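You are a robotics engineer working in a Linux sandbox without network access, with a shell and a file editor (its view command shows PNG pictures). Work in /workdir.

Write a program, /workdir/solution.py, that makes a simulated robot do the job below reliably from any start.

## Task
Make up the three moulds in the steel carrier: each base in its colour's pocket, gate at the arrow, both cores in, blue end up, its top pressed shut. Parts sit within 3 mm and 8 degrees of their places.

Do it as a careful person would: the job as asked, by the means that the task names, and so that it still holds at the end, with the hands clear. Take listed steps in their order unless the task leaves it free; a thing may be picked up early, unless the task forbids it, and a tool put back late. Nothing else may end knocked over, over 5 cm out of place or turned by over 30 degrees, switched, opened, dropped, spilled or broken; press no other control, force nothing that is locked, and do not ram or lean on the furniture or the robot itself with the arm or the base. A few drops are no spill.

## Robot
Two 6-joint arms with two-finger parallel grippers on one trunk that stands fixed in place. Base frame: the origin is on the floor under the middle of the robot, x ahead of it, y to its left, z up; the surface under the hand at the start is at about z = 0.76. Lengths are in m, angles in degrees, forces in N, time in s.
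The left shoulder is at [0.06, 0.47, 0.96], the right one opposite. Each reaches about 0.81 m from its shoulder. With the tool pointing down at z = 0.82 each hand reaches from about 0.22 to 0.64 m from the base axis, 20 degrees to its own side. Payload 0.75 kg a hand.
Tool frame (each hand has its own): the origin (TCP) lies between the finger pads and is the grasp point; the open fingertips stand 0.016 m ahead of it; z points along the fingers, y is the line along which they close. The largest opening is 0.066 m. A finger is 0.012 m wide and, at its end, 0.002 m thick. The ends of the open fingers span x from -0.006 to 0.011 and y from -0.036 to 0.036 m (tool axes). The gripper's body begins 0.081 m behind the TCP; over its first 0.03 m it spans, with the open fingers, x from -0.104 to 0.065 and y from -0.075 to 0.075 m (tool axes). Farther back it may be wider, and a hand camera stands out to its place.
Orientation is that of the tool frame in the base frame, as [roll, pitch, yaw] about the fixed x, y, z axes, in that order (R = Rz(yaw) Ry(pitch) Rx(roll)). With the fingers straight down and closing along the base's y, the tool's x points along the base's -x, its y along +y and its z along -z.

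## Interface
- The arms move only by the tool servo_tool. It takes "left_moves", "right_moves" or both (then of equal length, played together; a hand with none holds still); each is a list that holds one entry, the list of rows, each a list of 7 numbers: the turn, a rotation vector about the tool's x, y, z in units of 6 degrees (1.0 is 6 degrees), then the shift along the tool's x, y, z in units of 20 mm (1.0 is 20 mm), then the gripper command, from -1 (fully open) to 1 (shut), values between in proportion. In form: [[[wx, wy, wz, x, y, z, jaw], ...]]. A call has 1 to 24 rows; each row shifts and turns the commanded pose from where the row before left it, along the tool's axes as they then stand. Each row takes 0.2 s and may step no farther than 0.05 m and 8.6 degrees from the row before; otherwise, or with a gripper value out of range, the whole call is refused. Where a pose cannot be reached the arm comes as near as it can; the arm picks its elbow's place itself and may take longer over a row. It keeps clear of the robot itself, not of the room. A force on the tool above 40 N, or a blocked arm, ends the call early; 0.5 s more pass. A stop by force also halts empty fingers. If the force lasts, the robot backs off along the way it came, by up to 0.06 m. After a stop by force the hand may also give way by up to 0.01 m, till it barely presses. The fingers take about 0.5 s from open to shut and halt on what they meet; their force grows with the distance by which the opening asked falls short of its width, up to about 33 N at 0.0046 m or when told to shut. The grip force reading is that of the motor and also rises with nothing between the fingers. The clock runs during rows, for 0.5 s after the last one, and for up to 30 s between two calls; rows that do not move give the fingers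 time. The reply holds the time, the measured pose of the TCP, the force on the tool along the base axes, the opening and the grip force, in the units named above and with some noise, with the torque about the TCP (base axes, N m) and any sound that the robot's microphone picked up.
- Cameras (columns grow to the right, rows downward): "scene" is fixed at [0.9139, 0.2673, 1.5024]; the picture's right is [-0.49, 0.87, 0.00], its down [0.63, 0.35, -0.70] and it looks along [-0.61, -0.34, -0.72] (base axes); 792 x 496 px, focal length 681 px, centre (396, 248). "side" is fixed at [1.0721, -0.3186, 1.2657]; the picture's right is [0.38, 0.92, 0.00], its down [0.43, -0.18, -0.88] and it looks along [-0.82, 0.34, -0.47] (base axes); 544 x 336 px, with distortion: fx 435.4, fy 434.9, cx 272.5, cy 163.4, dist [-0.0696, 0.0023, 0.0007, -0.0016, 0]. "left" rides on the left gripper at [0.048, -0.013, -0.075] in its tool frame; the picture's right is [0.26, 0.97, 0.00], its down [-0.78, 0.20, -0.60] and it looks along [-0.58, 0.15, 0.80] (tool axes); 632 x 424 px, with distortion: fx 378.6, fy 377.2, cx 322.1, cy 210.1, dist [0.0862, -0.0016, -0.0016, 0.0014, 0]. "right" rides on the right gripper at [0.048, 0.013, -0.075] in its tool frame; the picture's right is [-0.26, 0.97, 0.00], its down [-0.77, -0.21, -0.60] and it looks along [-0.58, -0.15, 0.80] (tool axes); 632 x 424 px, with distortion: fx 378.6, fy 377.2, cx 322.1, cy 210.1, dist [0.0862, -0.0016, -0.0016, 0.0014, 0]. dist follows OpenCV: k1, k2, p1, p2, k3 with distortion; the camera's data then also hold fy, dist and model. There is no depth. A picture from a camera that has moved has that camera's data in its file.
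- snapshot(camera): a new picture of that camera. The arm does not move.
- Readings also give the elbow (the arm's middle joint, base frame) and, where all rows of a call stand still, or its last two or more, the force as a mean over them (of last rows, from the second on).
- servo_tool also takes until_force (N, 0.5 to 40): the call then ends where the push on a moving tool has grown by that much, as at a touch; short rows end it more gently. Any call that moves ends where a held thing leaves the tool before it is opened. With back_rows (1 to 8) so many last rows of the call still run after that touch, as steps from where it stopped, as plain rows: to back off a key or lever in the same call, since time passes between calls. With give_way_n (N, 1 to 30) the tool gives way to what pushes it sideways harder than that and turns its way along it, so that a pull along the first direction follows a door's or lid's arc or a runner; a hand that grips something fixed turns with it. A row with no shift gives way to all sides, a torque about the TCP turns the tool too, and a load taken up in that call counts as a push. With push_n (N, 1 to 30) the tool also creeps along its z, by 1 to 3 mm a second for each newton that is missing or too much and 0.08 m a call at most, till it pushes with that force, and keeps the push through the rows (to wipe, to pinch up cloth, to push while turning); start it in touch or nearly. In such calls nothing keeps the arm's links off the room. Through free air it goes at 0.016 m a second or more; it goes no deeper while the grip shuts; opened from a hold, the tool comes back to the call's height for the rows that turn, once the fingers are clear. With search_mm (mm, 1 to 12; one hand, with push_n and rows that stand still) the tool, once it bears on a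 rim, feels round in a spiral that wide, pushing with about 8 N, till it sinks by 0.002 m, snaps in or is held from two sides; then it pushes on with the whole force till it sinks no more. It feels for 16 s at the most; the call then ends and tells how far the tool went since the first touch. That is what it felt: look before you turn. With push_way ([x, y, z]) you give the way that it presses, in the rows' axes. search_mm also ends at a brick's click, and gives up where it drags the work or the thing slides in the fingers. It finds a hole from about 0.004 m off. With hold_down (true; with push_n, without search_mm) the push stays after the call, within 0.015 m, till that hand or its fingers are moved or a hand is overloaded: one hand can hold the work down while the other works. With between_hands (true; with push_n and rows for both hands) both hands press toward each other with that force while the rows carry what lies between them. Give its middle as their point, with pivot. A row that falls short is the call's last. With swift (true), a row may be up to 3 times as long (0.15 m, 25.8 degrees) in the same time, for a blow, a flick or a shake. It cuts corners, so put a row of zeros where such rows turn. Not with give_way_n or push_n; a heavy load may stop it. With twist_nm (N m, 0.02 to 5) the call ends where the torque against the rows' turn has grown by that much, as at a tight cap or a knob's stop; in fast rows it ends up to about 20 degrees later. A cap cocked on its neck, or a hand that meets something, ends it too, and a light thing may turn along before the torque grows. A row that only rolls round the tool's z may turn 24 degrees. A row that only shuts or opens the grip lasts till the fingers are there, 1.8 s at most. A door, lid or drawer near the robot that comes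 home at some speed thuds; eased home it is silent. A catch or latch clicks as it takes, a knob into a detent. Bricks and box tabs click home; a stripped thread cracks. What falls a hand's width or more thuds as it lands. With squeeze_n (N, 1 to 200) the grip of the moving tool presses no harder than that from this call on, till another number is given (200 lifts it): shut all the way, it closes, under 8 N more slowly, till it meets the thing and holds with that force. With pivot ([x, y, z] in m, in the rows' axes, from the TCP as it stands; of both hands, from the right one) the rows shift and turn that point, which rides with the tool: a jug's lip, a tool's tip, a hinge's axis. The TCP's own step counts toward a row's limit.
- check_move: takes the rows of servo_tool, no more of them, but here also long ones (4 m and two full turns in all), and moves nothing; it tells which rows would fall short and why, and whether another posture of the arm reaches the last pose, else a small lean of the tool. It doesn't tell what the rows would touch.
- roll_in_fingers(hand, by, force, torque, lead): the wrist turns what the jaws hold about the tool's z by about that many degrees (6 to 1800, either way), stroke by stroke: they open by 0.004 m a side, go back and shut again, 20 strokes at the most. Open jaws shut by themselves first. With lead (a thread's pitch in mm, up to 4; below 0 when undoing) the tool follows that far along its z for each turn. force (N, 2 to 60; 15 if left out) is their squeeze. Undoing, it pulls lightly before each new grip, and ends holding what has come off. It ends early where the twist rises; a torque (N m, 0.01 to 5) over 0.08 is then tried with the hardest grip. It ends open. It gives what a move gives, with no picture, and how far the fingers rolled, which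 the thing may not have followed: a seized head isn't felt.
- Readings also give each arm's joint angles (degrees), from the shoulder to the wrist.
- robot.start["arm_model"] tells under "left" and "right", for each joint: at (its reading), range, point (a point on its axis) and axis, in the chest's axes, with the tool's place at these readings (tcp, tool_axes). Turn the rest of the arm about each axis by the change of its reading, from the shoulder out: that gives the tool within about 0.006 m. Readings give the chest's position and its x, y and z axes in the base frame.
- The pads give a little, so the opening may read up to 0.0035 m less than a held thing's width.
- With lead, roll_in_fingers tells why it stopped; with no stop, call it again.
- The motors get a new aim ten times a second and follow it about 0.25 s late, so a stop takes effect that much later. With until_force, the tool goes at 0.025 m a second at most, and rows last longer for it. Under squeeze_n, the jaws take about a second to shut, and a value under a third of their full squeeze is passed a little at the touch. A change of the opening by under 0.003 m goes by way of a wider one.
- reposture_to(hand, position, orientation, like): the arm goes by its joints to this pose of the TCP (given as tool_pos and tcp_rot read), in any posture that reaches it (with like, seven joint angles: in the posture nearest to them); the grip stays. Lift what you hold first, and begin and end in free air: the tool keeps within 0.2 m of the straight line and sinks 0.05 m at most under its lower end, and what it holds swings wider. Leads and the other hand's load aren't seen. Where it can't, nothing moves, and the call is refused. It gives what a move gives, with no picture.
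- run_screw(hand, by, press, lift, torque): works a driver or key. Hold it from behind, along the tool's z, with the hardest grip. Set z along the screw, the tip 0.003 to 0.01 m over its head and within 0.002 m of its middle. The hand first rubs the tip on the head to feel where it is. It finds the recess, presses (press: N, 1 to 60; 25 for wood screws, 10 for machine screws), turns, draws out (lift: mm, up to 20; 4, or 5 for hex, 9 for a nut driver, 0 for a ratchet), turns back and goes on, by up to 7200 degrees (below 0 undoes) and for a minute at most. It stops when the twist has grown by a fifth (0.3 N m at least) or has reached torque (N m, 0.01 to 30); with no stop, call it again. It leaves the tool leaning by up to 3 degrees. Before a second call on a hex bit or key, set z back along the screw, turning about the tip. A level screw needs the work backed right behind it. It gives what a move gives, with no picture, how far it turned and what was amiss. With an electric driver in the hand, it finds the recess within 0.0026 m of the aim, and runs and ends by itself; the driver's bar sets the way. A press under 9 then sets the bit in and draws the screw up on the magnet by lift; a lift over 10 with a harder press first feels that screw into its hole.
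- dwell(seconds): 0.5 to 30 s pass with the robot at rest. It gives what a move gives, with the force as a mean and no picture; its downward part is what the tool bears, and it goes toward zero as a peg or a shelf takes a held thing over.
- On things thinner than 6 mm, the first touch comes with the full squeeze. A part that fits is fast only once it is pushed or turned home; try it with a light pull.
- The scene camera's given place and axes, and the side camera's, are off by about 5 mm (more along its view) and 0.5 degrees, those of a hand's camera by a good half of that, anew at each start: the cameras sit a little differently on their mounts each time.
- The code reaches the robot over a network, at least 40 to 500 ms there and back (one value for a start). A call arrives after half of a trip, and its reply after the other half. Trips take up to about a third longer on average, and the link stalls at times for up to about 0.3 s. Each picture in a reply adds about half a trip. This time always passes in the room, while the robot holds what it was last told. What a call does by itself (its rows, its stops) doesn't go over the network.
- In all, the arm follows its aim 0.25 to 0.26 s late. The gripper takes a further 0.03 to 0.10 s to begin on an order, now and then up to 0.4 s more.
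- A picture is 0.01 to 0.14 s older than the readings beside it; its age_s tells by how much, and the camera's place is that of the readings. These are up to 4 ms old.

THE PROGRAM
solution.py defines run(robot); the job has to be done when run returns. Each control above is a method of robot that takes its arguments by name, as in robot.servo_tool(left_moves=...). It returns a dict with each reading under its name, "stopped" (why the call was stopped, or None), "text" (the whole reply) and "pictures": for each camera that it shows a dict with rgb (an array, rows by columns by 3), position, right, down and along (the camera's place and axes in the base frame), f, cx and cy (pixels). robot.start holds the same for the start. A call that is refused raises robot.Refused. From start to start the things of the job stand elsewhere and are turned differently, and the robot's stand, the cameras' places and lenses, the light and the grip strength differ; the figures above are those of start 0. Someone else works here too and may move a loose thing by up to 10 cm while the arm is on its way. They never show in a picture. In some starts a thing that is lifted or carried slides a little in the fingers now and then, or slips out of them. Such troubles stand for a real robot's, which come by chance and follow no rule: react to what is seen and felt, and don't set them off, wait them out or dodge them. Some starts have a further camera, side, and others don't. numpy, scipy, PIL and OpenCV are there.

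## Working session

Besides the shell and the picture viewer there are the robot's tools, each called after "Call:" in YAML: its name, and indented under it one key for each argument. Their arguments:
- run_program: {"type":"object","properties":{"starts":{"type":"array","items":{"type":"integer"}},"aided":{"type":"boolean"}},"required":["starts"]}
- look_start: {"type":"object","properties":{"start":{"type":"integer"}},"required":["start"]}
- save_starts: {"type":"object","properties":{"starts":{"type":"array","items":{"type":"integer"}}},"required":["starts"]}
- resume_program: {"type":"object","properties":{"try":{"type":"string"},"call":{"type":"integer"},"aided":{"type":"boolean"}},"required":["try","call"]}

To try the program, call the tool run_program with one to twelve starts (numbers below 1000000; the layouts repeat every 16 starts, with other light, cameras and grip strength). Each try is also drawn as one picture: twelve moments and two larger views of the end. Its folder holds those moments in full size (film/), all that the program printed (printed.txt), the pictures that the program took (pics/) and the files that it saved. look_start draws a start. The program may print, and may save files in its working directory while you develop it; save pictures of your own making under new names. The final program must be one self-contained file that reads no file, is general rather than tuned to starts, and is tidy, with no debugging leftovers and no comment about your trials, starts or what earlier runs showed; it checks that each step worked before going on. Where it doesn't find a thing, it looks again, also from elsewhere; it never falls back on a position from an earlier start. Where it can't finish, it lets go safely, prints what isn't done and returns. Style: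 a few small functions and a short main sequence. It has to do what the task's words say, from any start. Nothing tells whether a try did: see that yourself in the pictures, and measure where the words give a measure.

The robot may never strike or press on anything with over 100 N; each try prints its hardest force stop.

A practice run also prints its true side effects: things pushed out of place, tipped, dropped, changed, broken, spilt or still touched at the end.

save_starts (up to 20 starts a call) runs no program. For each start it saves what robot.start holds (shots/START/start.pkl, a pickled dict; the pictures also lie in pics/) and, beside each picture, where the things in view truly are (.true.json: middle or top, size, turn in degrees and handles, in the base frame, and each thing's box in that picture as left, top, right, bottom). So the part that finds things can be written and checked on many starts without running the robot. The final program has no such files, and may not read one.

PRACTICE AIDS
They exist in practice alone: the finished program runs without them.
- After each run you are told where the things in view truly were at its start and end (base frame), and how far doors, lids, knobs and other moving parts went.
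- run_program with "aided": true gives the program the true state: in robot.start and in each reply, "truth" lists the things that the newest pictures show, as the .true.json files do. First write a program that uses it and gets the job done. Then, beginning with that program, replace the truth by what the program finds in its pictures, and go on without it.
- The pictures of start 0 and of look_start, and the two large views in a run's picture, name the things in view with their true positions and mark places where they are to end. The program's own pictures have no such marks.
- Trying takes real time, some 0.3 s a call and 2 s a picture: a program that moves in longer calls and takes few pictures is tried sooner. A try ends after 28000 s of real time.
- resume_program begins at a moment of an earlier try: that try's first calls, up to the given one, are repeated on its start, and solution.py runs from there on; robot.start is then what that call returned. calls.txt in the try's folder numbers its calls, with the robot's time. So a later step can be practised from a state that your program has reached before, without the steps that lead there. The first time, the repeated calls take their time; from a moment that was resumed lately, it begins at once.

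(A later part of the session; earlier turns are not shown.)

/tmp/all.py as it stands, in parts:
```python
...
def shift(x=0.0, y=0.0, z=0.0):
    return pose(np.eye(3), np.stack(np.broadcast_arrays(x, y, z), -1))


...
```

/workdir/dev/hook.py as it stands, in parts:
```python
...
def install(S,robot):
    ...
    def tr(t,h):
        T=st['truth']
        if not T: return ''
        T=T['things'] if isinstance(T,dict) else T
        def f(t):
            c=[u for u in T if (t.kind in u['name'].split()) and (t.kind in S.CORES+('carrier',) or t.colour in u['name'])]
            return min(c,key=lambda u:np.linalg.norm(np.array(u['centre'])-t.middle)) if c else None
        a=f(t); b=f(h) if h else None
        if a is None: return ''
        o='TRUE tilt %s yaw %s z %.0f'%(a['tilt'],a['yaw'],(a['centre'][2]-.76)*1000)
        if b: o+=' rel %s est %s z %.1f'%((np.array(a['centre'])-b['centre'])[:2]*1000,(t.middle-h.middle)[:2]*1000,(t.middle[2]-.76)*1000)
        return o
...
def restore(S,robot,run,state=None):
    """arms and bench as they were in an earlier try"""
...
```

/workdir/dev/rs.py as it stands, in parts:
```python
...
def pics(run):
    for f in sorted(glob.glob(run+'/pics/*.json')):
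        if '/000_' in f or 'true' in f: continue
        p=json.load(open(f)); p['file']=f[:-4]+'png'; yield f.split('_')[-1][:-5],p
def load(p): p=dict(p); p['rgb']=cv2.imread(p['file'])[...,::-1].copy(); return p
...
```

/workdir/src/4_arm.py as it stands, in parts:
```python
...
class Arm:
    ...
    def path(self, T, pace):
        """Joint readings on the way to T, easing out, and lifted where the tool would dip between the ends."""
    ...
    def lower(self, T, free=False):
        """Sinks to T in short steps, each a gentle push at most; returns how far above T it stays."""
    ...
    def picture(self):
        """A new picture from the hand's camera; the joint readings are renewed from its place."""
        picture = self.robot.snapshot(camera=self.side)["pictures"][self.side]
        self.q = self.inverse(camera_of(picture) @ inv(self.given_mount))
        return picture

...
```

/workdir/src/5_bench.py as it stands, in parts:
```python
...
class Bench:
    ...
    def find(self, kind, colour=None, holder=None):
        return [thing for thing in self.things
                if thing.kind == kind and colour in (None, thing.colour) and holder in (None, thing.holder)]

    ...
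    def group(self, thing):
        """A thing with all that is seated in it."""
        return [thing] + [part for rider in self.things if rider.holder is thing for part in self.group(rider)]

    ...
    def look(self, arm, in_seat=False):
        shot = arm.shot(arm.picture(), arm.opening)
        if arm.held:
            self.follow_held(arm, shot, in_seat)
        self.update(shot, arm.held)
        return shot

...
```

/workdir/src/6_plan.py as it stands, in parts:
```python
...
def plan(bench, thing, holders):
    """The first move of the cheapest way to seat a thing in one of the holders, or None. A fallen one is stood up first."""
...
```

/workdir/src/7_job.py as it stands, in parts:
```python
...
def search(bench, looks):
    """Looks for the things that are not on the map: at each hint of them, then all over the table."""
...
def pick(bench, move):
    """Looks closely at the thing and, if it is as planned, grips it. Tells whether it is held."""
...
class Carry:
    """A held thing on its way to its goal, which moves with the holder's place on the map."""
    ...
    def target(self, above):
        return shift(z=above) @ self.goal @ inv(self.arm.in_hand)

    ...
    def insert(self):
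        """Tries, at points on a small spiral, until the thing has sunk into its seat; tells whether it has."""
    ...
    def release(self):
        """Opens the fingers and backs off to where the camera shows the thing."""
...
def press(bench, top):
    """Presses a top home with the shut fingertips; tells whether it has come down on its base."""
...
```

```bash
cd /workdir; grep -v "   go " runs/018_start29/log.txt | sed "s/blue-tip//g; s/ mould//g; s/\([ \[]\)0\.\([0-9]\)/\1.\2/g; s/ M \[.*//" | cut -c1-230
```

```text
1141   look 1 cast .96[-0.3  .7  .2] brbl .76[-0.3  .8  .2] bapi .97[-0.3  .8  .2] nabl .96[-0.3  .8  .2] topi .97[-0.3  .8  .3]
1143     jaw .0 -> .0 F25
1147     push 10 tip [ 392.2  204.4   52.3] moved [-0.  -0.  -0.   .5  .2  .8] F [ 1.7 -0.8  7.1]
1148     push 20 tip [ 392.1  204.4   52.1] moved [-0.  -0.  -0.   .1 -0.   .2] F [ 7.3 -4.9 16.2]
1149     push 20 tip [ 392.1  204.5   52.1] moved [ 0.  -0.  -0.   0.   .1 -0. ] F [ 2.2 -1.5 14.6]
1149 under load [('steel ', [.398, .126, .767], 0, [.76, .774]), ('pink b', [.398, .201, .78], 0, [.766, .795]), ('pink t', [.398, .201, .803], 0, [.793, .813])]
1151     push 20 tip [ 392.   204.6   52.2] moved [ .2 -0.3 -0.1  .6  .4  .1] F [ 9.7 -8.4 14.2]
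1151 under load [('steel ', [.398, .126, .767], 0, [.76, .774]), ('pink b', [.398, .201, .78], 0, [.766, .795]), ('pink t', [.398, .201, .803], 0, [.793, .813])]
1152     push 20 tip [ 391.9  204.5   52.1] moved [ 0.  -0.1 -0.1  .3  .2  .4] F [10.  -5.4 15.6]
1152 under load [('steel ', [.398, .126, .767], 0, [.76, .774]), ('pink b', [.398, .201, .78], 0, [.766, .795]), ('pink t', [.398, .201, .803], 0, [.793, .813])]
1154     push 20 tip [ 391.9  204.5   52.2] moved [-0.1  .1 -0.1  .2  .2  .3] F [  2.7   1.9  12.9]
1154 under load [('steel ', [.398, .126, .767], 0, [.76, .774]), ('pink b', [.398, .201, .78], 0, [.766, .795]), ('pink t', [.398, .201, .803], 0, [.793, .813])]
1155     push 20 tip [ 391.9  204.6   52.1] moved [-0.1  .2 -0.   .2  .4  .4] F [  .3   .6  12.8]
1155 under load [('steel ', [.398, .126, .767], 0, [.76, .774]), ('pink b', [.398, .201, .78], 0, [.766, .795]), ('pink t', [.398, .201, .803], 0, [.793, .813])]
1157     push 20 tip [ 392.   204.6   52.1] moved [-0.  -0.  -0.   .1  .3  .4] F [ 3.5 -1.6 13.6]
1157 under load [('steel ', [.398, .126, .767], 0, [.76, .774]), ('pink b', [.397, .201, .78], 0, [.766, .795]), ('pink t', [.398, .201, .803], 0, [.793, .813])]
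1158     push 30 tip [ 391.9  204.6   51.9] moved [-0.2 -0.  -0.   .3  .3  .6] F [ 5.5 -2.9 19.9]
1162     jaw 66.0 -> 65.6 F0
1162   look 2 cast .98[-0.3  .1  .1] brbl .76[-0.3  .1  .1] bapi .98[-0.3  .1  .1] nabl .96[-0.3  .1  .1] topi .98[-0.3  .1  .2]
1162 RESULT .003 [-0.   0.  -0.   .1 -0.6  1.2] [('steel ', [.398, .126, .767], 0, [.76, .774]), ('pink b', [.397, .201, .78], 0, [.766, .795]), ('pink t', [.398, .201, .803], 0, [.793, .813])]
1163   look 3 cast .97[ 0.   .1  .1] brbl .76[ .1  .1  .1] bapi .98[ .1  .1  .1] nabl .96[ .1  .1  .1] topi .98[ .1  .1  .1]
1165     jaw .0 -> .2 F26
1169     push 10 tip [ 392.3  204.2   52.5] moved [-0.   .1 -0.4  .1 -0.   .6] F [ 6.2 -3.5  8.3]
1170     push 20 tip [ 392.2  204.3   52.3] moved [-0.  -0.  -0.   .1  .1  .2] F [ 4.1 -2.4 14.5]
1172     push 20 tip [ 392.3  204.3   52.3] moved [ 0.   .3  0.  -0.2  .1  .1] F [-0.8  .9 13.7]
1172 under load [('steel ', [.398, .126, .767], 0, [.76, .774]), ('pink b', [.397, .201, .78], 0, [.766, .795]), ('pink t', [.397, .201, .803], 0, [.793, .813])]
1173     push 20 tip [ 392.1  204.5   52.4] moved [ .3 -0.3  0.   .6  .4 -0. ] F [ 11.3 -10.1  13.6]
1173 under load [('steel ', [.398, .126, .767], 0, [.76, .774]), ('pink b', [.397, .201, .78], 0, [.766, .795]), ('pink t', [.397, .201, .803], 0, [.793, .813])]
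1175     push 20 tip [ 391.8  204.7   52.2] moved [-0.2 -0.2 -0.3  .6  .5  .2] F [13.8 -7.2 13.7]
1175 under load [('steel ', [.398, .126, .767], 0, [.76, .774]), ('pink b', [.397, .201, .78], 0, [.766, .795]), ('pink t', [.397, .201, .803], 0, [.793, .813])]
1176     push 20 tip [ 392.   204.5   52.1] moved [-0.5  .5 -0.  -0.2 -0.   .4] F [  .9   3.3  14.3]
1176 under load [('steel ', [.398, .126, .767], 0, [.76, .774]), ('pink b', [.397, .201, .78], 0, [.766, .795]), ('pink t', [.397, .201, .803], 0, [.793, .813])]
1178     push 20 tip [ 392.1  204.6   51.9] moved [ .1  .2  0.   0.   .6  .4] F [-3.7  2.  15. ]
1178 under load [('steel ', [.398, .126, .767], 0, [.76, .774]), ('pink b', [.397, .201, .78], 0, [.766, .795]), ('pink t', [.397, .201, .803], 0, [.793, .813])]
1179     push 20 tip [ 392.   204.5   52. ] moved [ 0.  -0.   0.   .3  .3  .4] F [ 6.7 -4.4 16.5]
1179 under load [('steel ', [.398, .126, .767], 0, [.76, .774]), ('pink b', [.397, .201, .78], 0, [.766, .795]), ('pink t', [.397, .201, .803], 0, [.793, .813])]
1181     push 30 tip [ 392.   204.5   51.7] moved [ .3 -0.4 -0.1  .4  .5  .6] F [ 9.6 -5.5 25.5]
1184     jaw 66.0 -> 66.0 F0
1184   look 4 cast .97[-0.1 -0.  -0. ] brbl .76[-0.1 -0.  -0. ] bapi .96[-0.1 -0.  -0. ] nabl .96[-0.1 -0.  -0. ] topi .96[-0.1 -0.  -0. ]
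1184 RESULT .005 [-0.   0.  -0.   .1 -0.6  1.3] [('steel ', [.398, .126, .767], 0, [.76, .774]), ('pink b', [.397, .201, .78], 0, [.766, .795]), ('pink t', [.397, .201, .803], 0, [.793, .813])]
1186   look 5 cast .99[ .2  .3 -0.3] brbl .76[ .2  .3 -0.4] bapi .98[ .2  .3 -0.4] nabl .96[ .2  .3 -0.4] topi .98[ .2  .3 -0.4]
1187     jaw .0 -> .0 F26
1191     push 10 tip [ 392.3  204.4   52.3] moved [ .2  .1  0.  -0.1  .1  .2] F [ 5.2 -4.2  9.8]
1193     push 20 tip [ 392.2  204.3   52.2] moved [ .2 -0.2 -0.   .2  0.   .1] F [ 6.6 -3.5 17. ]
1194     push 20 tip [ 392.5  204.4   52.2] moved [-0.2  .9  0.  -0.5  0.   0. ] F [-6.7  3.  16.8]
1194 under load [('steel ', [.398, .126, .767], 0, [.76, .774]), ('pink b', [.397, .201, .78], 0, [.766, .795]), ('pink t', [.397, .201, .803], 0, [.793, .813])]
1196     push 20 tip [ 391.8  204.6   52.4] moved [ .7 -0.9 -0.   1.1  .5  0. ] F [ 10.7 -12.1  13.7]
1196 under load [('steel ', [.398, .126, .767], 0, [.76, .774]), ('pink b', [.397, .201, .78], 0, [.766, .795]), ('pink t', [.397, .201, .803], 0, [.793, .813])]
1197     push 20 tip [ 390.3  205.4   52.2] moved [-0.2 -0.3 -0.5  2.   .8  .2] F [12.4 -6.  15. ]
1197 under load [('steel ', [.398, .126, .767], 0, [.76, .774]), ('pink b', [.397, .201, .78], 0, [.766, .795]), ('pink t', [.397, .201, .803], 0, [.793, .813])]
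1199     push 20 tip [ 390.7  204.8   52.1] moved [-0.8  .9 -0.  -0.3 -0.4  .5] F [-3.2  6.8 15.6]
1199 under load [('steel ', [.398, .126, .767], 0, [.76, .774]), ('pink b', [.397, .201, .78], 0, [.766, .795]), ('pink t', [.397, .201, .803], 0, [.793, .813])]
1200     push 20 tip [ 391.   204.8   52.1] moved [ .1  .4  .2 -0.2  .3  .3] F [-7.9  4.4 16.6]
1200 under load [('steel ', [.398, .126, .767], 0, [.76, .774]), ('pink b', [.397, .201, .78], 0, [.766, .795]), ('pink t', [.398, .2, .803], 0, [.793, .813])]
1202     push 20 tip [ 391.1  204.7   52.1] moved [ .1 -0.2  .1  .2  .2  .4] F [ 2.4 -1.7 18.9]
1202 under load [('steel ', [.398, .126, .767], 0, [.76, .774]), ('pink b', [.398, .201, .78], 0, [.766, .795]), ('pink t', [.398, .2, .803], 0, [.793, .813])]
1203     push 30 tip [ 390.9  204.7   52. ] moved [ .2 -0.3 -0.1  .6  .3  .3] F [ 6.3 -4.2 26.5]
1207     jaw 66.0 -> 66.1 F0
1207   look 6 cast .98[-0.1 -0.6  0. ] brbl .76[-0.1 -0.7  .1] bapi .99[-0.1 -0.7  .1] nabl .96[-0.1 -0.7  .1] topi .99[-0.2 -0.7  .2]
1207 RESULT .007 [-0.  -0.  -0.   .1 -0.6  1.3] [('steel ', [.398, .126, .767], 0, [.76, .774]), ('pink b', [.397, .201, .78], 0, [.766, .795]), ('pink t', [.397, .2, .803], 0, [.793, .813])]
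```

```bash
cd /workdir; grep -n "MOVE\|look" runs/015_start29/log.txt | sed -n 8,20p | cut -c1-120; ls runs/015_start29/pics | sed -n 20,30p; cat dev/rs.py | head -30
```

```text
37:  87   look 8 cast 0.97[ 0.   0.2  0.1]
38:  87   look 9 cast 0.95[-0.1  0.1 -0.1] babr 0.84[-0.1  0.   0. ]
39:  87   look 10 cast 0.98[ 0. -0.  0.] babr 0.78[-0.2 -0.1  0.9]
40:  87   look 11 
42:  87   look 12 cast 0.98[-0.1 -0.  -0.1]
47:  87   look 13 
49:  87   look 14 
51:  87   look 15 
53:  87   look 16 tobr 0.89[ 0.3 -0.4  0.5]
55:  87   look 17 tobr 0.84[ 0.2  0.5 -0.2]
56:  87   look 18 
57:  87   look 19 tobr 0.83[ 0.   0.6  0.6]
58:  87   look 20 topu 0.89[ 0.5 -0.2  0.1] nabl 0.75[ 0.2  0.  -0.5]
017_left.png
020_left.json
020_left.png
022_left.json
022_left.png
025_left.json
025_left.png
027_left.json
027_left.png
031_right.json
031_right.png
import sys;sys.path.insert(0,'/workdir/dev')
import dbg,hook,pickle,numpy as np,glob,json,cv2
np.set_printoptions(precision=2,suppress=True,linewidth=200)
class NoRobot: start=None
def pics(run):
    for f in sorted(glob.glob(run+'/pics/*.json')):
        if '/000_' in f or 'true' in f: continue
        p=json.load(open(f)); p['file']=f[:-4]+'png'; yield f.split('_')[-1][:-5],p
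def load(p): p=dict(p); p['rgb']=cv2.imread(p['file'])[...,::-1].copy(); return p
def first_bench(S,run):
    n=int(sorted(glob.glob(run+'/o/state*.pkl'))[0][-7:-4]); return hook.restore(S,NoRobot,run.split('/')[-1],n),n
```

```bash
cd /workdir; grep -n "MOVE" runs/015_start29/log.txt | cut -c1-80 | head -20; grep -n "look" runs/015_start29/log.txt | awk '$2>=90 && $2<=130' | cut -c1-80; python3 - <<'E'
import sys;sys.path.insert(0,'/workdir/dev')
import rs,cv2,numpy as np
P=list(rs.pics('/workdir/runs/015_start29'))
ims=[cv2.imread(P[i-1][1]['file']) for i in (22,23,156,157)]
cv2.imwrite('/workdir/v/z.png',np.vstack([np.hstack(ims[:2]),np.hstack(ims[2:])]))
E
```

```text
59:  87 MOVE left base/br [ 283.8   54.4   12. ] y-75 t0 s0.93 -> steel [ 392.9 
107: 133 MOVE left base/pi [ 276.9  189.9   12.5] y-88 t0 s0.98 -> steel [ 396.2
148: 163 MOVE left base/pu [ 314.4  363.8   12.7] y-107 t1 s0.92 -> steel [ 389.
191: 197 MOVE left narrow/bl [358.9 -17.6  16.4] y47 t0 s0.93 -> brown [ 378.1  
236: 232 MOVE right narrow/bl [386.9 -72.4  21.5] y91 t0 s0.91 sunk -> purple [ 
307: 289 MOVE left broad/bl [425.5 -74.   22.3] y91 t0 s0.91 sunk -> pink [ 404.
363: 351 MOVE right narrow/bl [ 316.7 -156.4   14.9] y97 t0 s0.75 -> spot [398. 
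399: 395 MOVE left narrow/bl [398.6 -15.9  15. ] y-120 t0 s0.81 -> pink [ 382.6 
460: 462 MOVE right broad/bl [ 473.6 -112.1   16.8] y106 t0 s0.94 -> spot [392. 
495: 509 MOVE left broad/bl [391.  -16.8  15.3] y-120 t0 s0.80 -> brown [ 400.  
537: 560 MOVE right broad/bl [469.7 -57.8  17.3] y-97 t0 s0.95 -> spot [370. -16
574: 621 MOVE left broad/bl [370.  -16.   15.5] y-1 t0 s0.74 -> purple [ 396.1  
634: 686 MOVE left top/br [276.3 -40.4  10.5] y-84 t0 s0.89 -> brown [ 393.5  12
692: 730 MOVE right top/pu [ 319.2 -104.9   10.1] y-90 t0 s0.84 -> purple [ 389.
760: 798 NO MOVE
790: 848 MOVE right top/pi [ 299.9 -248.8   10.5] y-102 t0 s1.00 -> spot [318. -
824: 891 MOVE left top/pi [317.3 -23.1  10.3] y60 t0 s1.00 -> pink [ 396.   201.
841: 932 MOVE left top/pi [307.4 -92.8  10.5] y58 t1 s0.98 -> pink [ 396.   201.
907:1000 NO MOVE
936:1049 NO MOVE
61:  97   look 21 babr 0.78[-1.  -1.   0.8]
64: 100   look 22 babr 0.88[ 0.1  0.2  0. ]
73: 108   look 23 
78: 112   look 24 cast 0.99[ 0.4  0.5  0.2]
86: 118   look 25 cast 0.83[-0.2 -0.  -0.3]
94: 124   look 26 cast 0.84[ 0.1 -0.2 -0.1]
100: 128   look 27 cast 0.92[ 0.1  0.1 -0.1]
```

View /workdir/v/z.png

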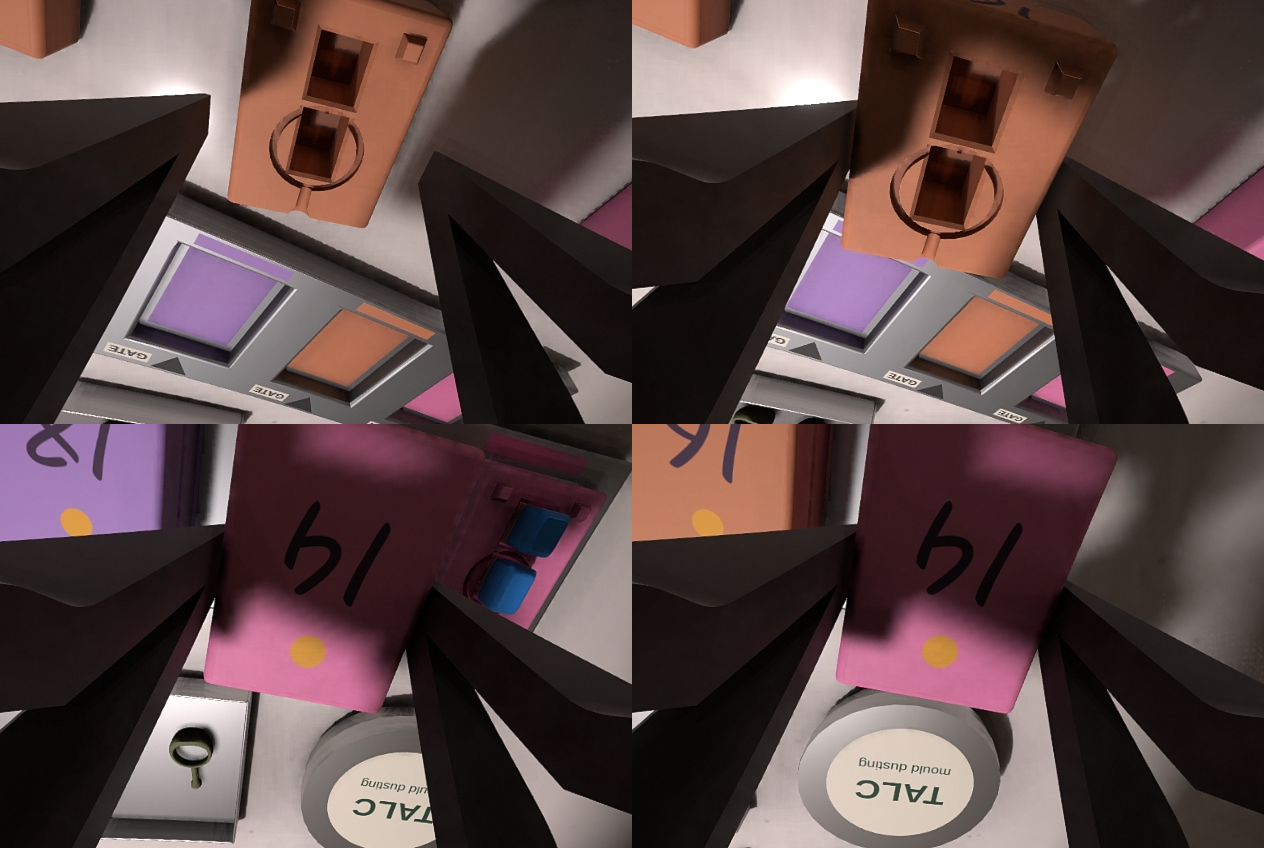

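```bash
cd /workdir; python3 - <<'E'
import glob,re
for f in sorted(glob.glob('runs/015*/log.txt')):
    out=[];last=None;first=None;side=None
    for l in open(f):
        if ' go ' in l: side=l.split()[2]
        if ' push ' in l:
            v=[float(x) for x in re.search(r'tip \[(.*?)\]',l).group(1).split()]
            F=[float(x) for x in re.search(r'F \[(.*?)\]',l).group(1).split()]
            if ' push 8 ' in l: first=v[2]
            last=(v[2],F[2],side)
        if 'PRESS' in l and last:
            m=re.search(r'PRESS (\w+) (\w+).*\[(.*?)\] TRUE.* z (\d+) rel.* z (\S+)',l)
            if m: out.append('%s%s %s tip %.1f>%.1f F%.0f est %s gap %s T%s'%(m.group(1)[:2],m.group(2)[0],last[2],first,last[0],last[1],m.group(5),m.group(3).split()[-1],m.group(4)))
    print(f[9:16],' | '.join(out[:4]))
E
```

```text
start29 brT l tip 51.3>50.8 F23 est 42.5 gap 0.3 T42 | puF l tip 51.3>51.2 F22 est 42.4 gap 0.1 T42 | puT l tip 51.5>51.1 F23 est 42.6 gap 0.1 T42 | piF l tip 52.4>52.1 F22 est 43.6 gap 0.9 T43
start44 brT l tip 52.1>52.2 F29 est 42.8 gap 0.2 T42 | puT l tip 53.6>52.4 F26 est 43.3 gap 1. T42 | piT l tip 53.3>51.7 F30 est 43.0 gap 0.6 T42
start49 brT l tip 52.9>52.5 F24 est 42.9 gap 0.8 T43 | puF l tip 52.1>51.6 F21 est 42.9 gap 0.3 T42 | piF l tip 52.0>51.0 F22 est 42.0 gap 0.4 T42 | puT l tip 52.1>51.8 F24 est 42.8 gap 0.3 T42
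start55 brT l tip 53.4>53.0 F27 est 43.6 gap 0.8 T42 | puT l tip 53.2>52.9 F28 est 43.3 gap 0.6 T42 | piT l tip 53.5>53.3 F30 est 43.9 gap 1. T42
start57 brT l tip 51.8>50.6 F24 est 42.0 gap 0.4 T42 | puT l tip 51.0>50.5 F28 est 41.8 gap -0.2 T42 | piT l tip 50.9>50.2 F30 est 42.1 gap 0.2 T42
start59 brT l tip 53.1>51.6 F26 est 42.6 gap 0.4 T42 | puT l tip 52.3>51.9 F27 est 42.9 gap 0.3 T42 | piT l tip 51.8>51.3 F30 est 42.8 gap 0.4 T42
start62 brT l tip 51.6>50.9 F26 est 42.7 gap 0.2 T42 | piT l tip 51.2>50.6 F28 est 42.4 gap 0.1 T42 | puT l tip 52.0>51.3 F26 est 42.5 gap 0.4 T42
start64 brT l tip 52.2>51.6 F26 est 42.3 gap 0. T42 | piT l tip 53.1>52.3 F25 est 43.5 gap 0.8 T43 | puT l tip 52.6>52.1 F25 est 42.8 gap 0.4 T42
start68 brT l tip 53.0>50.5 F27 est 42.3 gap -0. T42 | puT l tip 52.2>50.5 F25 est 42.3 gap 0.5 T42 | piT l tip 52.0>50.3 F28 est 42.2 gap 0.4 T42
start70 brF l tip 51.6>51.3 F22 est 42.6 gap 0.1 T42 | puT l tip 52.3>51.8 F26 est 42.6 gap -0. T42 | piF l tip 51.5>51.1 F22 est 42.5 gap 0.1 T42 | brF l tip 51.6>51.4 F20 est 42.5 gap 0.1 T42
start72 puF l tip 51.7>50.5 F21 est 42.3 gap 0.2 T42 | brT l tip 51.8>50.1 F25 est 42.3 gap 0.3 T42 | piT l tip 50.6>50.1 F27 est 42.1 gap 0.1 T42 | puT l tip 50.8>50.1 F24 est 42.1 gap 0.1 T42
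start74 brT l tip 51.5>51.3 F25 est 42.3 gap 0.2 T42 | puT l tip 51.6>51.1 F24 est 42.1 gap 0.1 T42 | piT l tip 51.9>51.5 F27 est 42.6 gap 0.4 T42
```

```bash
cd /workdir; python3 - <<'E'
import glob,re
for f in sorted(glob.glob('runs/015*/log.txt')):
    seq=[];placed={}
    for l in open(f):
        m=re.search(r'PLACED top/(\w\w) .* in .*TRUE.* z (\d+)',l)
        if m: placed[m.group(1)]=m.group(2)
        if ' push ' in l:
            v=[float(x) for x in re.search(r'tip \[(.*?)\]',l).group(1).split()]
            F=[float(x) for x in re.search(r'F \[(.*?)\]',l).group(1).split()]
            seq.append('%.1f@%.0f'%(v[2],F[2]))
        if 'PRESS' in l and seq:
            m=re.search(r'PRESS (\w+) (\w+).*\[(.*?)\] TRUE.* z (\d+) rel.* z (\S+)',l)
            c=m.group(1)[:2]
            if c in placed and (placed[c]=='43' or float(seq[0][:4])-float(seq[-1][:4])>0.9): print(f[9:16],c,placed.pop(c),'>',m.group(4),' '.join(seq))
            seq=[]
E
```

```text
start29 pi 43 > 43 52.4@5 52.4@10 52.3@14 52.1@20 52.1@22
start44 pu 43 > 42 53.6@8 52.7@15 52.6@23 52.4@26 52.4@26
start44 pi 43 > 42 53.3@7 52.1@15 52.0@24 51.8@28 51.7@30
start49 br 43 > 43 52.9@8 52.6@12 52.7@15 52.5@24 52.5@24
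start49 pi 42 > 42 52.0@4 51.3@11 51.1@16 51.0@22 51.0@22
start55 br 43 > 42 53.4@9 53.3@14 53.2@18 53.0@27 53.0@27
start55 pu 43 > 42 53.2@9 53.3@14 53.2@20 53.0@28 52.9@28
start55 pi 43 > 42 53.5@10 53.4@14 53.4@21 53.3@29 53.3@30
start57 br 42 > 42 51.8@7 50.8@11 50.6@18 50.5@30 50.6@24
start59 br 43 > 42 53.1@4 51.9@14 51.8@22 51.7@26 51.6@26
start59 pu 43 > 42 52.3@5 52.1@14 52.0@18 51.9@27 51.9@27
start64 pi 43 > 43 53.1@3 52.8@10 52.7@14 52.4@22 52.3@25
start68 br 42 > 42 53.0@2 50.7@14 50.6@20 50.5@28 50.5@27
start68 pu 43 > 42 52.2@2 50.9@8 50.7@18 50.5@27 50.5@25
start68 pi 43 > 42 52.0@3 50.8@8 50.5@18 50.3@28 50.3@28
start72 pu 42 > 42 51.7@4 50.4@11 50.3@18 50.2@22 50.5@21
start72 br 41 > 42 51.8@1 50.5@14 50.3@19 50.3@25 50.1@25
```

```bash
cd /workdir; cat > dev/x1.py <<'E'
import sys;sys.path.insert(0,'/workdir/dev')
import hook,dbg,numpy as np
def go(robot,run,colour,lifts):
    S=dbg.load(); st=hook.install(S,robot); B=hook.restore(S,robot,run)
    MM,DEG=S.MM,S.DEG
    def tr(name):
        T=st['truth']; T=T['things'] if isinstance(T,dict) else T
        return [(t['name'][-4:],t['centre'][2],t['tilt'],t['yaw']) for t in T if name in t['name']]
    B.arms[1].aim_known=B.arms[0].aim_known=False
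    for lift in lifts:
        top=B.find('top',colour)[0]; base=top.holder
        if lift is not None:
            move=S.plan(B,top,[base])
            if not S.pick(B,move): continue
            arm=move.arm; top=arm.held; top.holder=None
            c=S.Carry(B,move)
            arm.go(S.shift(z=lift*MM)@arm.tool,4*MM,free=False); arm.picture(); S.P('UP',lift,tr(colour))
            arm.lower(c.target(-3*MM)); arm.picture(); S.P('DOWN',tr(colour))
            top.holder=base; c.release(); B.look(arm)
        S.press(B,top)
        S.P('RESULT',lift,tr(colour))
E
cat > solution.py <<'E'
import sys;sys.path.insert(0,'/workdir/dev')
import x1
def run(robot): x1.go(robot,'015_start29','pink',[5,5,5,5,5,5,8,8,8,8])
E
```

```text
(no output)
```

Call:
resume_program:
  try: "015_start29"
  call: 751
  aided: true

```text
start 29: the program ran to its end; ended at 1494 s after 312 calls; force stops 0; side effects: none; picture: runs/019_start29/film.png
truly, at the start (base frame, m): steel mould carrier middle [0.399, 0.126, 0.767], turned -93.0 degrees; pink mould base middle [0.279, 0.189, 0.774], turned -89.0 degrees; broad blue-tipped core middle [0.426, -0.075, 0.781], turned -90.0 degrees; narrow blue-tipped core middle [0.386, -0.075, 0.781], turned -90.0 degrees; brown mould base middle [0.284, 0.052, 0.774], turned -76.0 degrees; broad blue-tipped core middle [0.47, -0.059, 0.776], turned -98.0 degrees; narrow blue-tipped core middle [0.359, -0.02, 0.776], turned -134.0 degrees; purple mould base middle [0.319, 0.362, 0.774], turned -108.0 degrees; broad blue-tipped core middle [0.472, -0.116, 0.776], turned -74.0 degrees; narrow blue-tipped core middle [0.315, -0.157, 0.776], turned 96.0 degrees; pink mould top middle [0.299, -0.25, 0.77], turned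 -102.0 degrees; brown mould top middle [0.275, -0.042, 0.77], turned -85.0 degrees; purple mould top middle [0.318, -0.107, 0.77], turned -91.0 degrees; core stand middle [0.406, -0.115, 0.767], turned -90.0 degrees; bench scale tare button middle [0.534, -0.225, 0.779], slid to -0.0 (shut 0.0, open 0.002); talc tin lid middle [0.545, 0.2, 0.778], turned -90.0 degrees
truly, at the end (base frame, m): steel mould carrier middle [0.398, 0.126, 0.767], turned -93.0 degrees; pink mould base middle [0.398, 0.199, 0.78], turned -93.0 degrees; brown mould base middle [0.393, 0.127, 0.78], turned -93.0 degrees; purple mould base middle [0.389, 0.053, 0.78], turned -93.0 degrees; pink mould top middle [0.398, 0.199, 0.802], turned -93.0 degrees; brown mould top middle [0.393, 0.127, 0.802], turned -93.0 degrees; purple mould top middle [0.389, 0.053, 0.802], turned -93.0 degrees; talc tin lid middle [0.545, 0.2, 0.778], turned -90.0 degrees; talc tin middle [0.545, 0.2, 0.771], turned -90.0 degrees; wax ring middle [0.546, 0.081, 0.767], turned -82.0 degrees; wax ring middle [0.541, 0.04, 0.767], turned -104.0 degrees; steel ring tray middle [0.55, 0.03, 0.768], turned -88.0 degrees; wax offcut middle [0.652, 0.097, 0.764], turned -50.0 degrees; wax offcut middle [0.681, 0.229, 0.767], turned -80.0 degrees; power switch middle [0.495, 0.472, 0.964], turned to 90.0 degrees (shut 0.0, open 90.0); scrap wax tub middle [0.7, 0.21, 0.787], turned -95.0 degrees
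truly, parts that move: bench scale tare button slides from 0 (shut) to 2 (open) mm: -0 at the start, -0 to -0 on the way, -0 at the end; power switch turns from 0 (shut) to 90 (open) degrees: 90 at the start, 90 to 90 on the way, 90 at the end
```

```bash
cd /workdir; grep "UP\|DOWN\|RESULT\|push 8\|push 32\|NOT\|STOP" runs/019_start29/log.txt | sed "s/ moved.* F / F /; s/ M \[.*//" | cut -c1-130; tail -3 runs/015_start49/calls.txt runs/015_start64/calls.txt
```

```text
1152 UP 5 [('base', 0.78, 0, -93.0), (' top', 0.806, 1, -94.0)]
1155 DOWN [('base', 0.78, 0, -93.0), (' top', 0.803, 0, -93.0)]
1166     push 8 tip [ 392.7  203.    51.1] F [ 3.6 -3.7  6.1]
1170     push 32 tip [ 392.   203.2   50.7] F [ 9.9 -5.4 27.2]
1171     push 32 tip [ 391.7  203.4   50.7] F [ 8.9 -5.4 27.6]
1175 RESULT 5 [('base', 0.78, 0, -93.0), (' top', 0.802, 0, -93.0)]
1187 UP 5 [('base', 0.785, 0, -93.0), (' top', 0.806, 0, -93.0)]
1189 DOWN [('base', 0.78, 0, -93.0), (' top', 0.802, 0, -93.0)]
1201     push 8 tip [ 391.9  204.3   51.6] F [-0.6  0.7  2.1]
1205     push 32 tip [ 390.8  204.7   50.6] F [ 3.8 -2.1 24.3]
1206     push 32 tip [ 390.7  204.7   50.6] F [ 4.9 -2.2 25.6]
1209 RESULT 5 [('base', 0.78, 0, -93.0), (' top', 0.802, 0, -93.0)]
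1221 UP 5 [('base', 0.784, 0, -93.0), (' top', 0.806, 0, -93.0)]
1224 DOWN [('base', 0.78, 0, -93.0), (' top', 0.802, 0, -93.0)]
1236     push 8 tip [ 392.7  203.4   51.4] F [ 2.4 -1.7  3.3]
1240     push 32 tip [ 392.   203.4   50.8] F [ 6.  -2.4 25. ]
1241     push 32 tip [ 391.8  203.6   50.8] F [ 6.9 -3.7 27. ]
1244 RESULT 5 [('base', 0.78, 0, -93.0), (' top', 0.802, 0, -93.0)]
1259 UP 5 [('base', 0.78, 0, -93.0), (' top', 0.808, 0, -93.0)]
1261 DOWN [('base', 0.78, 0, -93.0), (' top', 0.802, 0, -93.0)]
1273     push 8 tip [ 393.3  202.7   51.3] F [ 1.1 -2.   4.8]
1277     push 32 tip [ 392.7  203.1   50.7] F [ 6.5 -3.1 27.6]
1278     push 32 tip [ 392.3  203.2   50.7] F [ 5.1 -2.6 24.6]
1282 RESULT 5 [('base', 0.78, 0, -93.0), (' top', 0.802, 0, -93.0)]
1293 UP 5 [('base', 0.784, 0, -93.0), (' top', 0.805, 0, -93.0)]
1296 DOWN [('base', 0.78, 0, -93.0), (' top', 0.802, 0, -93.0)]
1307     push 8 tip [ 392.2  203.6   51.1] F [-1.1  3.3  5.6]
1311     push 32 tip [ 392.1  203.6   50.7] F [ 5.4 -2.5 27.4]
1313     push 32 tip [ 392.   203.7   50.6] F [ 4.6 -1.9 29.9]
1316 RESULT 5 [('base', 0.78, 0, -93.0), (' top', 0.802, 0, -93.0)]
1327 UP 5 [('base', 0.784, 0, -93.0), (' top', 0.805, 0, -93.0)]
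1330 DOWN [('base', 0.78, 0, -93.0), (' top', 0.802, 0, -93.0)]
1342     push 8 tip [ 393.1  202.9   51.2] F [ 1.3 -0.6  5.5]
1346     push 32 tip [ 392.9  203.    50.7] F [ 6.2 -2.9 29.5]
1347     push 32 tip [ 392.8  203.    50.7] F [ 5.2 -2.4 29.5]
1350 RESULT 5 [('base', 0.78, 0, -93.0), (' top', 0.802, 0, -93.0)]
1363 UP 8 [('base', 0.78, 0, -93.0), (' top', 0.809, 0, -93.0)]
1365 DOWN [('base', 0.78, 0, -93.0), (' top', 0.803, 0, -93.0)]
1378     push 8 tip [ 392.3  202.7   51.1] F [-1.6  2.3  4. ]
1382     push 32 tip [ 392.1  202.7   50.7] F [ 5.7 -3.2 29. ]
1383     push 32 tip [ 391.9  202.6   50.7] F [ 6.2 -2.5 31.6]
1386 RESULT 8 [('base', 0.78, 0, -93.0), (' top', 0.802, 0, -93.0)]
1399 UP 8 [('base', 0.786, 0, -93.0), (' top', 0.808, 0, -93.0)]
1402 DOWN [('base', 0.78, 0, -93.0), (' top', 0.802, 0, -93.0)]
1414     push 8 tip [ 392.6  201.9   51.3] F [-1.1  0.8  5.5]
1418     push 32 tip [ 392.5  201.8   50.6] F [ 4.8 -1.8 33. ]
1419     push 32 tip [ 392.4  201.9   50.6] F [ 3.5 -1.6 33.1]
1422 RESULT 8 [('base', 0.78, 0, -93.0), (' top', 0.802, 0, -93.0)]
1434 UP 8 [('base', 0.786, 0, -93.0), (' top', 0.807, 0, -93.0)]
1437 DOWN [('base', 0.78, 0, -93.0), (' top', 0.802, 0, -93.0)]
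1449     push 8 tip [ 392.   202.6   51.5] F [-2.6  1.5  5.4]
1453     push 32 tip [ 391.9  202.6   50.9] F [ 5.6 -3.3 29.5]
1454     push 32 tip [ 391.8  202.6   50.8] F [ 5.3 -1.8 31.1]
1457 RESULT 8 [('base', 0.78, 0, -93.0), (' top', 0.802, 0, -93.0)]
1469 UP 8 [('base', 0.78, 0, -93.0), (' top', 0.809, 1, -93.0)]
1472 DOWN [('base', 0.781, 0, -93.0), (' top', 0.802, 1, -93.0)]
1484     push 8 tip [ 392.5  202.2   51.3] F [-4.5  4.8  6.3]
1488     push 32 tip [ 392.4  202.    50.7] F [ 5.7 -1.3 30.6]
1490     push 32 tip [ 392.3  201.9   50.7] F [ 5.3 -1.2 32.3]
1493 RESULT 8 [('base', 0.78, 0, -93.0), (' top', 0.802, 0, -93.0)]tail: option used in invalid context -- 3
```

```bash
cd /workdir; grep -n "MOVE" runs/015_start72/log.txt | cut -c1-70 | sed -n 5,7p; awk '/MOVE/{n++} n==6' runs/015_start72/log.txt | grep "contact\|miss" | sed 's/ w[0-9.]* contact//; s/TRUE tilt/T/; s/ yaw [-0-9.]*//; s/  */ /g' | cut -c1-130 | head -90
```

```text
307: 276 MOVE left narrow/bl [430.6 -24.6  20.5] y89 t0 s0.76 sunk -> 
354: 320 MOVE left narrow/bl [ 304.2 -107.4   14.8] y130 t0 s0.90 -> p
579: 459 MOVE right narrow/bl [430.3 -64.7  21.2] y90 t0 s0.87 sunk ->
 337 miss [ -1.5 -1.5 -140.5 -120.8 -316. 19.2] T 1 z 48 rel [-137. -317.] est [-135.7 -315.9] z 48.6
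 346 miss [ 0. -1.5 -1.2 0.2 -1.1 57.9] T 1 z 89 rel [-15. -3.] est [-15.2 -1.6] z 88.0
 351 miss [-0.3 -0.3 -0.3 1.1 -1.4 21.1] T 1 z 53 rel [-14. -4.] est [-14. -1.7] z 50.9
 355 miss [ 0.3 -0.3 0. -0.3 -0.7 21.2] T 1 z 53 rel [-15. -3.] est [-15.4 -1.3] z 51.1
 356 go l z67.5 err [ 0.5 -0.1 0.2] 0.1 F [ 0.7 -2.3 8.2]
 357 go l z61.7 err [ 1.3 0.7 4.7] 0.2 F [ 1.7 -1.1 14. ]
 357 miss [ 0.1 -0.3 -0.1 1. 0.3 14.1] T 2 z 46 rel [-14. -2.] est [-14. -0.2] z 44.0
 359 go l z60.3 err [ 1.3 1.4 5.4] 0.2 F [-1.8 1.5 13. ]
 359 miss [ 0.1 -0.4 -0.1 1.3 0.5 13.3] T 2 z 46 rel [-14. -2.] est [-13.8 -0. ] z 43.2
 360 go l z59.5 err [ 1.2 1.5 5.8] 0.1 F [-2. 1.9 13.7]
 360 miss [ 0.1 -0.4 -0.1 1.1 0.6 13. ] T 2 z 45 rel [-14. -1.] est [-14. 0.1] z 42.9
 365 miss [-0.2 -0.3 -0.6 0.8 -1.5 21.1] T 2 z 53 rel [-14. -3.] est [-14.3 -1.9] z 50.8
 370 miss [ 0.1 -0.2 -0.4 -0.9 -0.8 23.1] T 2 z 55 rel [-16. -3.] est [-15.9 -1.3] z 53.0
 375 miss [-0.1 -0.4 -0.2 -0.1 -0.6 23.6] T 2 z 55 rel [-15. -2.] est [-15.2 -1. ] z 53.4
 376 miss [-0.2 -0.3 -0.3 0.2 -0.5 22.5] T 2 z 54 rel [-15. -2.] est [-14.9 -0.9] z 52.0
 378 go l z68.3 err [ 0.9 0.8 -1.3] 0.1 F [-0.3 -0.5 2.2]
 379 go l z61.0 err [ 1.2 0.7 4.6] 0.1 F [-1.4 2.2 9.8]
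 379 miss [ 0. -0.3 -0.1 0.7 0.7 14.1] T 2 z 46 rel [-14. -1.] est [-14.4 0.3] z 43.6
 380 go l z59.8 err [ 0.9 1.7 5.3] 0.1 F [-1.1 1.8 11.8]
 380 miss [ 0.1 -0.3 -0.1 0.6 1.1 13.7] T 2 z 45 rel [-14. -1.] est [-14.5 0.6] z 43.2
 382 go l z59.4 err [ 0.9 2.1 5.6] 0.2 F [-10.1 9.6 10.6]
 382 miss [ 0.3 -0.2 -0.1 0.5 1.3 13.3] T 2 z 45 rel [-14. -1.] est [-14.5 0.8] z 42.7
 386 miss [ 0.3 -0. -0.2 -0.3 -1.6 20.7] T 2 z 52 rel [-15. -3.] est [-15.4 -2.1] z 50.3
 391 miss [-0.1 -0.4 -0.2 1.2 -4.3 22.8] T 2 z 55 rel [-14. -6.] est [-14. -4.7] z 52.5
 394 miss [-0.1 0. -0.3 -0.4 -1.4 22.5] T 2 z 54 rel [-15. -3.] est [-15.4 -1.8] z 52.3
 400 miss [-0.2 -0.7 -0. 0.8 -2.9 22.5] T 2 z 54 rel [-14. -4.] est [-14.5 -3.2] z 52.2
 401 go l z68.7 err [-0.3 -1.2 -0.1] 0.3 F [ 1.2 -0.1 2.1]
 403 go l z62.6 err [ 0.3 -1. 5.2] 0.5 F [-1.7 0. 17.3]
 403 miss [-0.2 -0.6 -0.1 0.2 -2.3 16.1] T 2 z 48 rel [-15. -4.] est [-15. -2.6] z 45.4
 405 miss [-1.1 0.3 -0.2 -1.1 -3. 58.1] T 2 z 90 rel [-16. -4.] est [-16.1 -3.1] z 88.1
 410 miss [-0.1 -0.4 -0.1 1. 0.8 22. ] T 2 z 54 rel [-14. -1.] est [-14.1 0.4] z 51.6
 411 go l z68.2 err [ 1.2 0.7 -0.2] 0.3 F [-5.3 3.1 0.9]
 413 go l z62.0 err [ 1.3 -0.3 5. ] 0.5 F [-5.5 6. 8.8]
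 413 miss [-0.1 -0.7 0. 2. -0.3 15.1] T 1 z 47 rel [-13. -2.] est [-13.2 -0.7] z 44.4
 414 go l z61.0 err [ 1.8 0.6 5.9] 0.5 F [-10. 9.1 9. ]
 414 miss [-0.1 -0.6 -0.4 2.1 -0.3 14.9] T 1 z 47 rel [-13. -2.] est [-13.1 -0.7] z 44.3
 416 go l z60.9 err [ 1.8 0.8 5.5] 0.6 F [ 2.4 -2.3 18.5]
 416 miss [ 0. -0.7 -0.2 1.7 0.1 14.5] T 1 z 46 rel [-13. -2.] est [-13.4 -0.4] z 43.9
 421 miss [ 0.2 -0.1 -0.2 -2.8 -0.7 20.6] T 2 z 53 rel [-17. -3.] est [-17.8 -1.2] z 50.3
 423 miss [ 0.1 -0.2 -0.2 -1.5 -1.2 22.8] T 2 z 55 rel [-16. -3.] est [-16.6 -1.6] z 52.6
 428 miss [-0.3 -0.6 0.1 0.3 -1.5 23.5] T 2 z 55 rel [-14. -3.] est [-14.9 -1.9] z 53.3
 430 miss [-0.1 -0.2 0. -0.4 -0.8 21.4] T 2 z 53 rel [-15. -3.] est [-15.5 -1.2] z 51.0
 431 go l z67.7 err [ 1. -0.1 -0.1] 0.1 F [ 0.4 1. 3.8]
 432 go l z61.6 err [ 1.6 -0.2 5.4] 0.2 F [ 0.6 -0.1 16.3]
 432 miss [ 0.1 -0.5 -0. 0.5 -0.7 14.8] T 2 z 47 rel [-14. -3.] est [-14.6 -1.2] z 44.1
 434 go l z60.8 err [ 1.1 0.1 6.2] 0.5 F [-1. 0.5 15.3]
 434 miss [ 0.1 -0.7 -0.1 1.3 -0.7 15. ] T 2 z 47 rel [-14. -3.] est [-13.9 -1.2] z 44.2
 435 go l z61.0 err [ 2. 0.3 5.9] 0.6 F [ 1.6 -0.6 15.2]
 435 miss [ 0.1 -0.8 -0. 1.8 -0.6 14.8] T 2 z 47 rel [-13. -3.] est [-13.4 -1. ] z 44.0
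 439 miss [ 0.1 0.1 -0.3 0.4 -1.6 21. ] T 3 z 53 rel [-14. -4.] est [-14.5 -2. ] z 50.5
 445 miss [ 0.1 -0.2 -0.2 1.2 -1.8 22.7] T 3 z 55 rel [-14. -4.] est [-13.9 -2.2] z 52.4
 447 miss [ 0.1 -0.1 -0.2 0.3 -1.1 22.3] T 3 z 54 rel [-15. -3.] est [-14.7 -1.6] z 52.1
 448 go l z68.9 err [-2.1 0.8 -2. ] 0.4 F [-4.1 3.4 2.8]
 449 go l z60.9 err [-1.2 1.1 5.2] 0.3 F [-11. 7.3 10.3]
 449 miss [ 0.2 0. -0.2 -0.6 0.3 14. ] T 3 z 46 rel [-15. -2.] est [-15.6 -0.2] z 43.4
 451 go l z60.1 err [ 0.7 1.7 4.6] 0.1 F [-0.3 -0.1 15.8]
 451 miss [ 0.1 -0.2 -0.1 0.5 1.4 12.7] T 3 z 45 rel [-14. -1.] est [-14.6 0.9] z 41.9
 452 go l z58.6 err [ 0.7 2.2 2.2] 0.3 F [-7.6 8.1 6.4]
 453 go l z54.8 err [ 0.3 2.6 2.4] 0.1 F [ 0.9 1.9 7.2]
 455 go l z51.1 err [ 0.5 2.2 4.8] 0.3 F [-12. 10.9 10. ]
 455 miss [ 0.3 -0.1 0.1 0.4 1.6 4.1] T 3 z 36 rel [-14. -1.] est [-14.7 1.1] z 33.3
```

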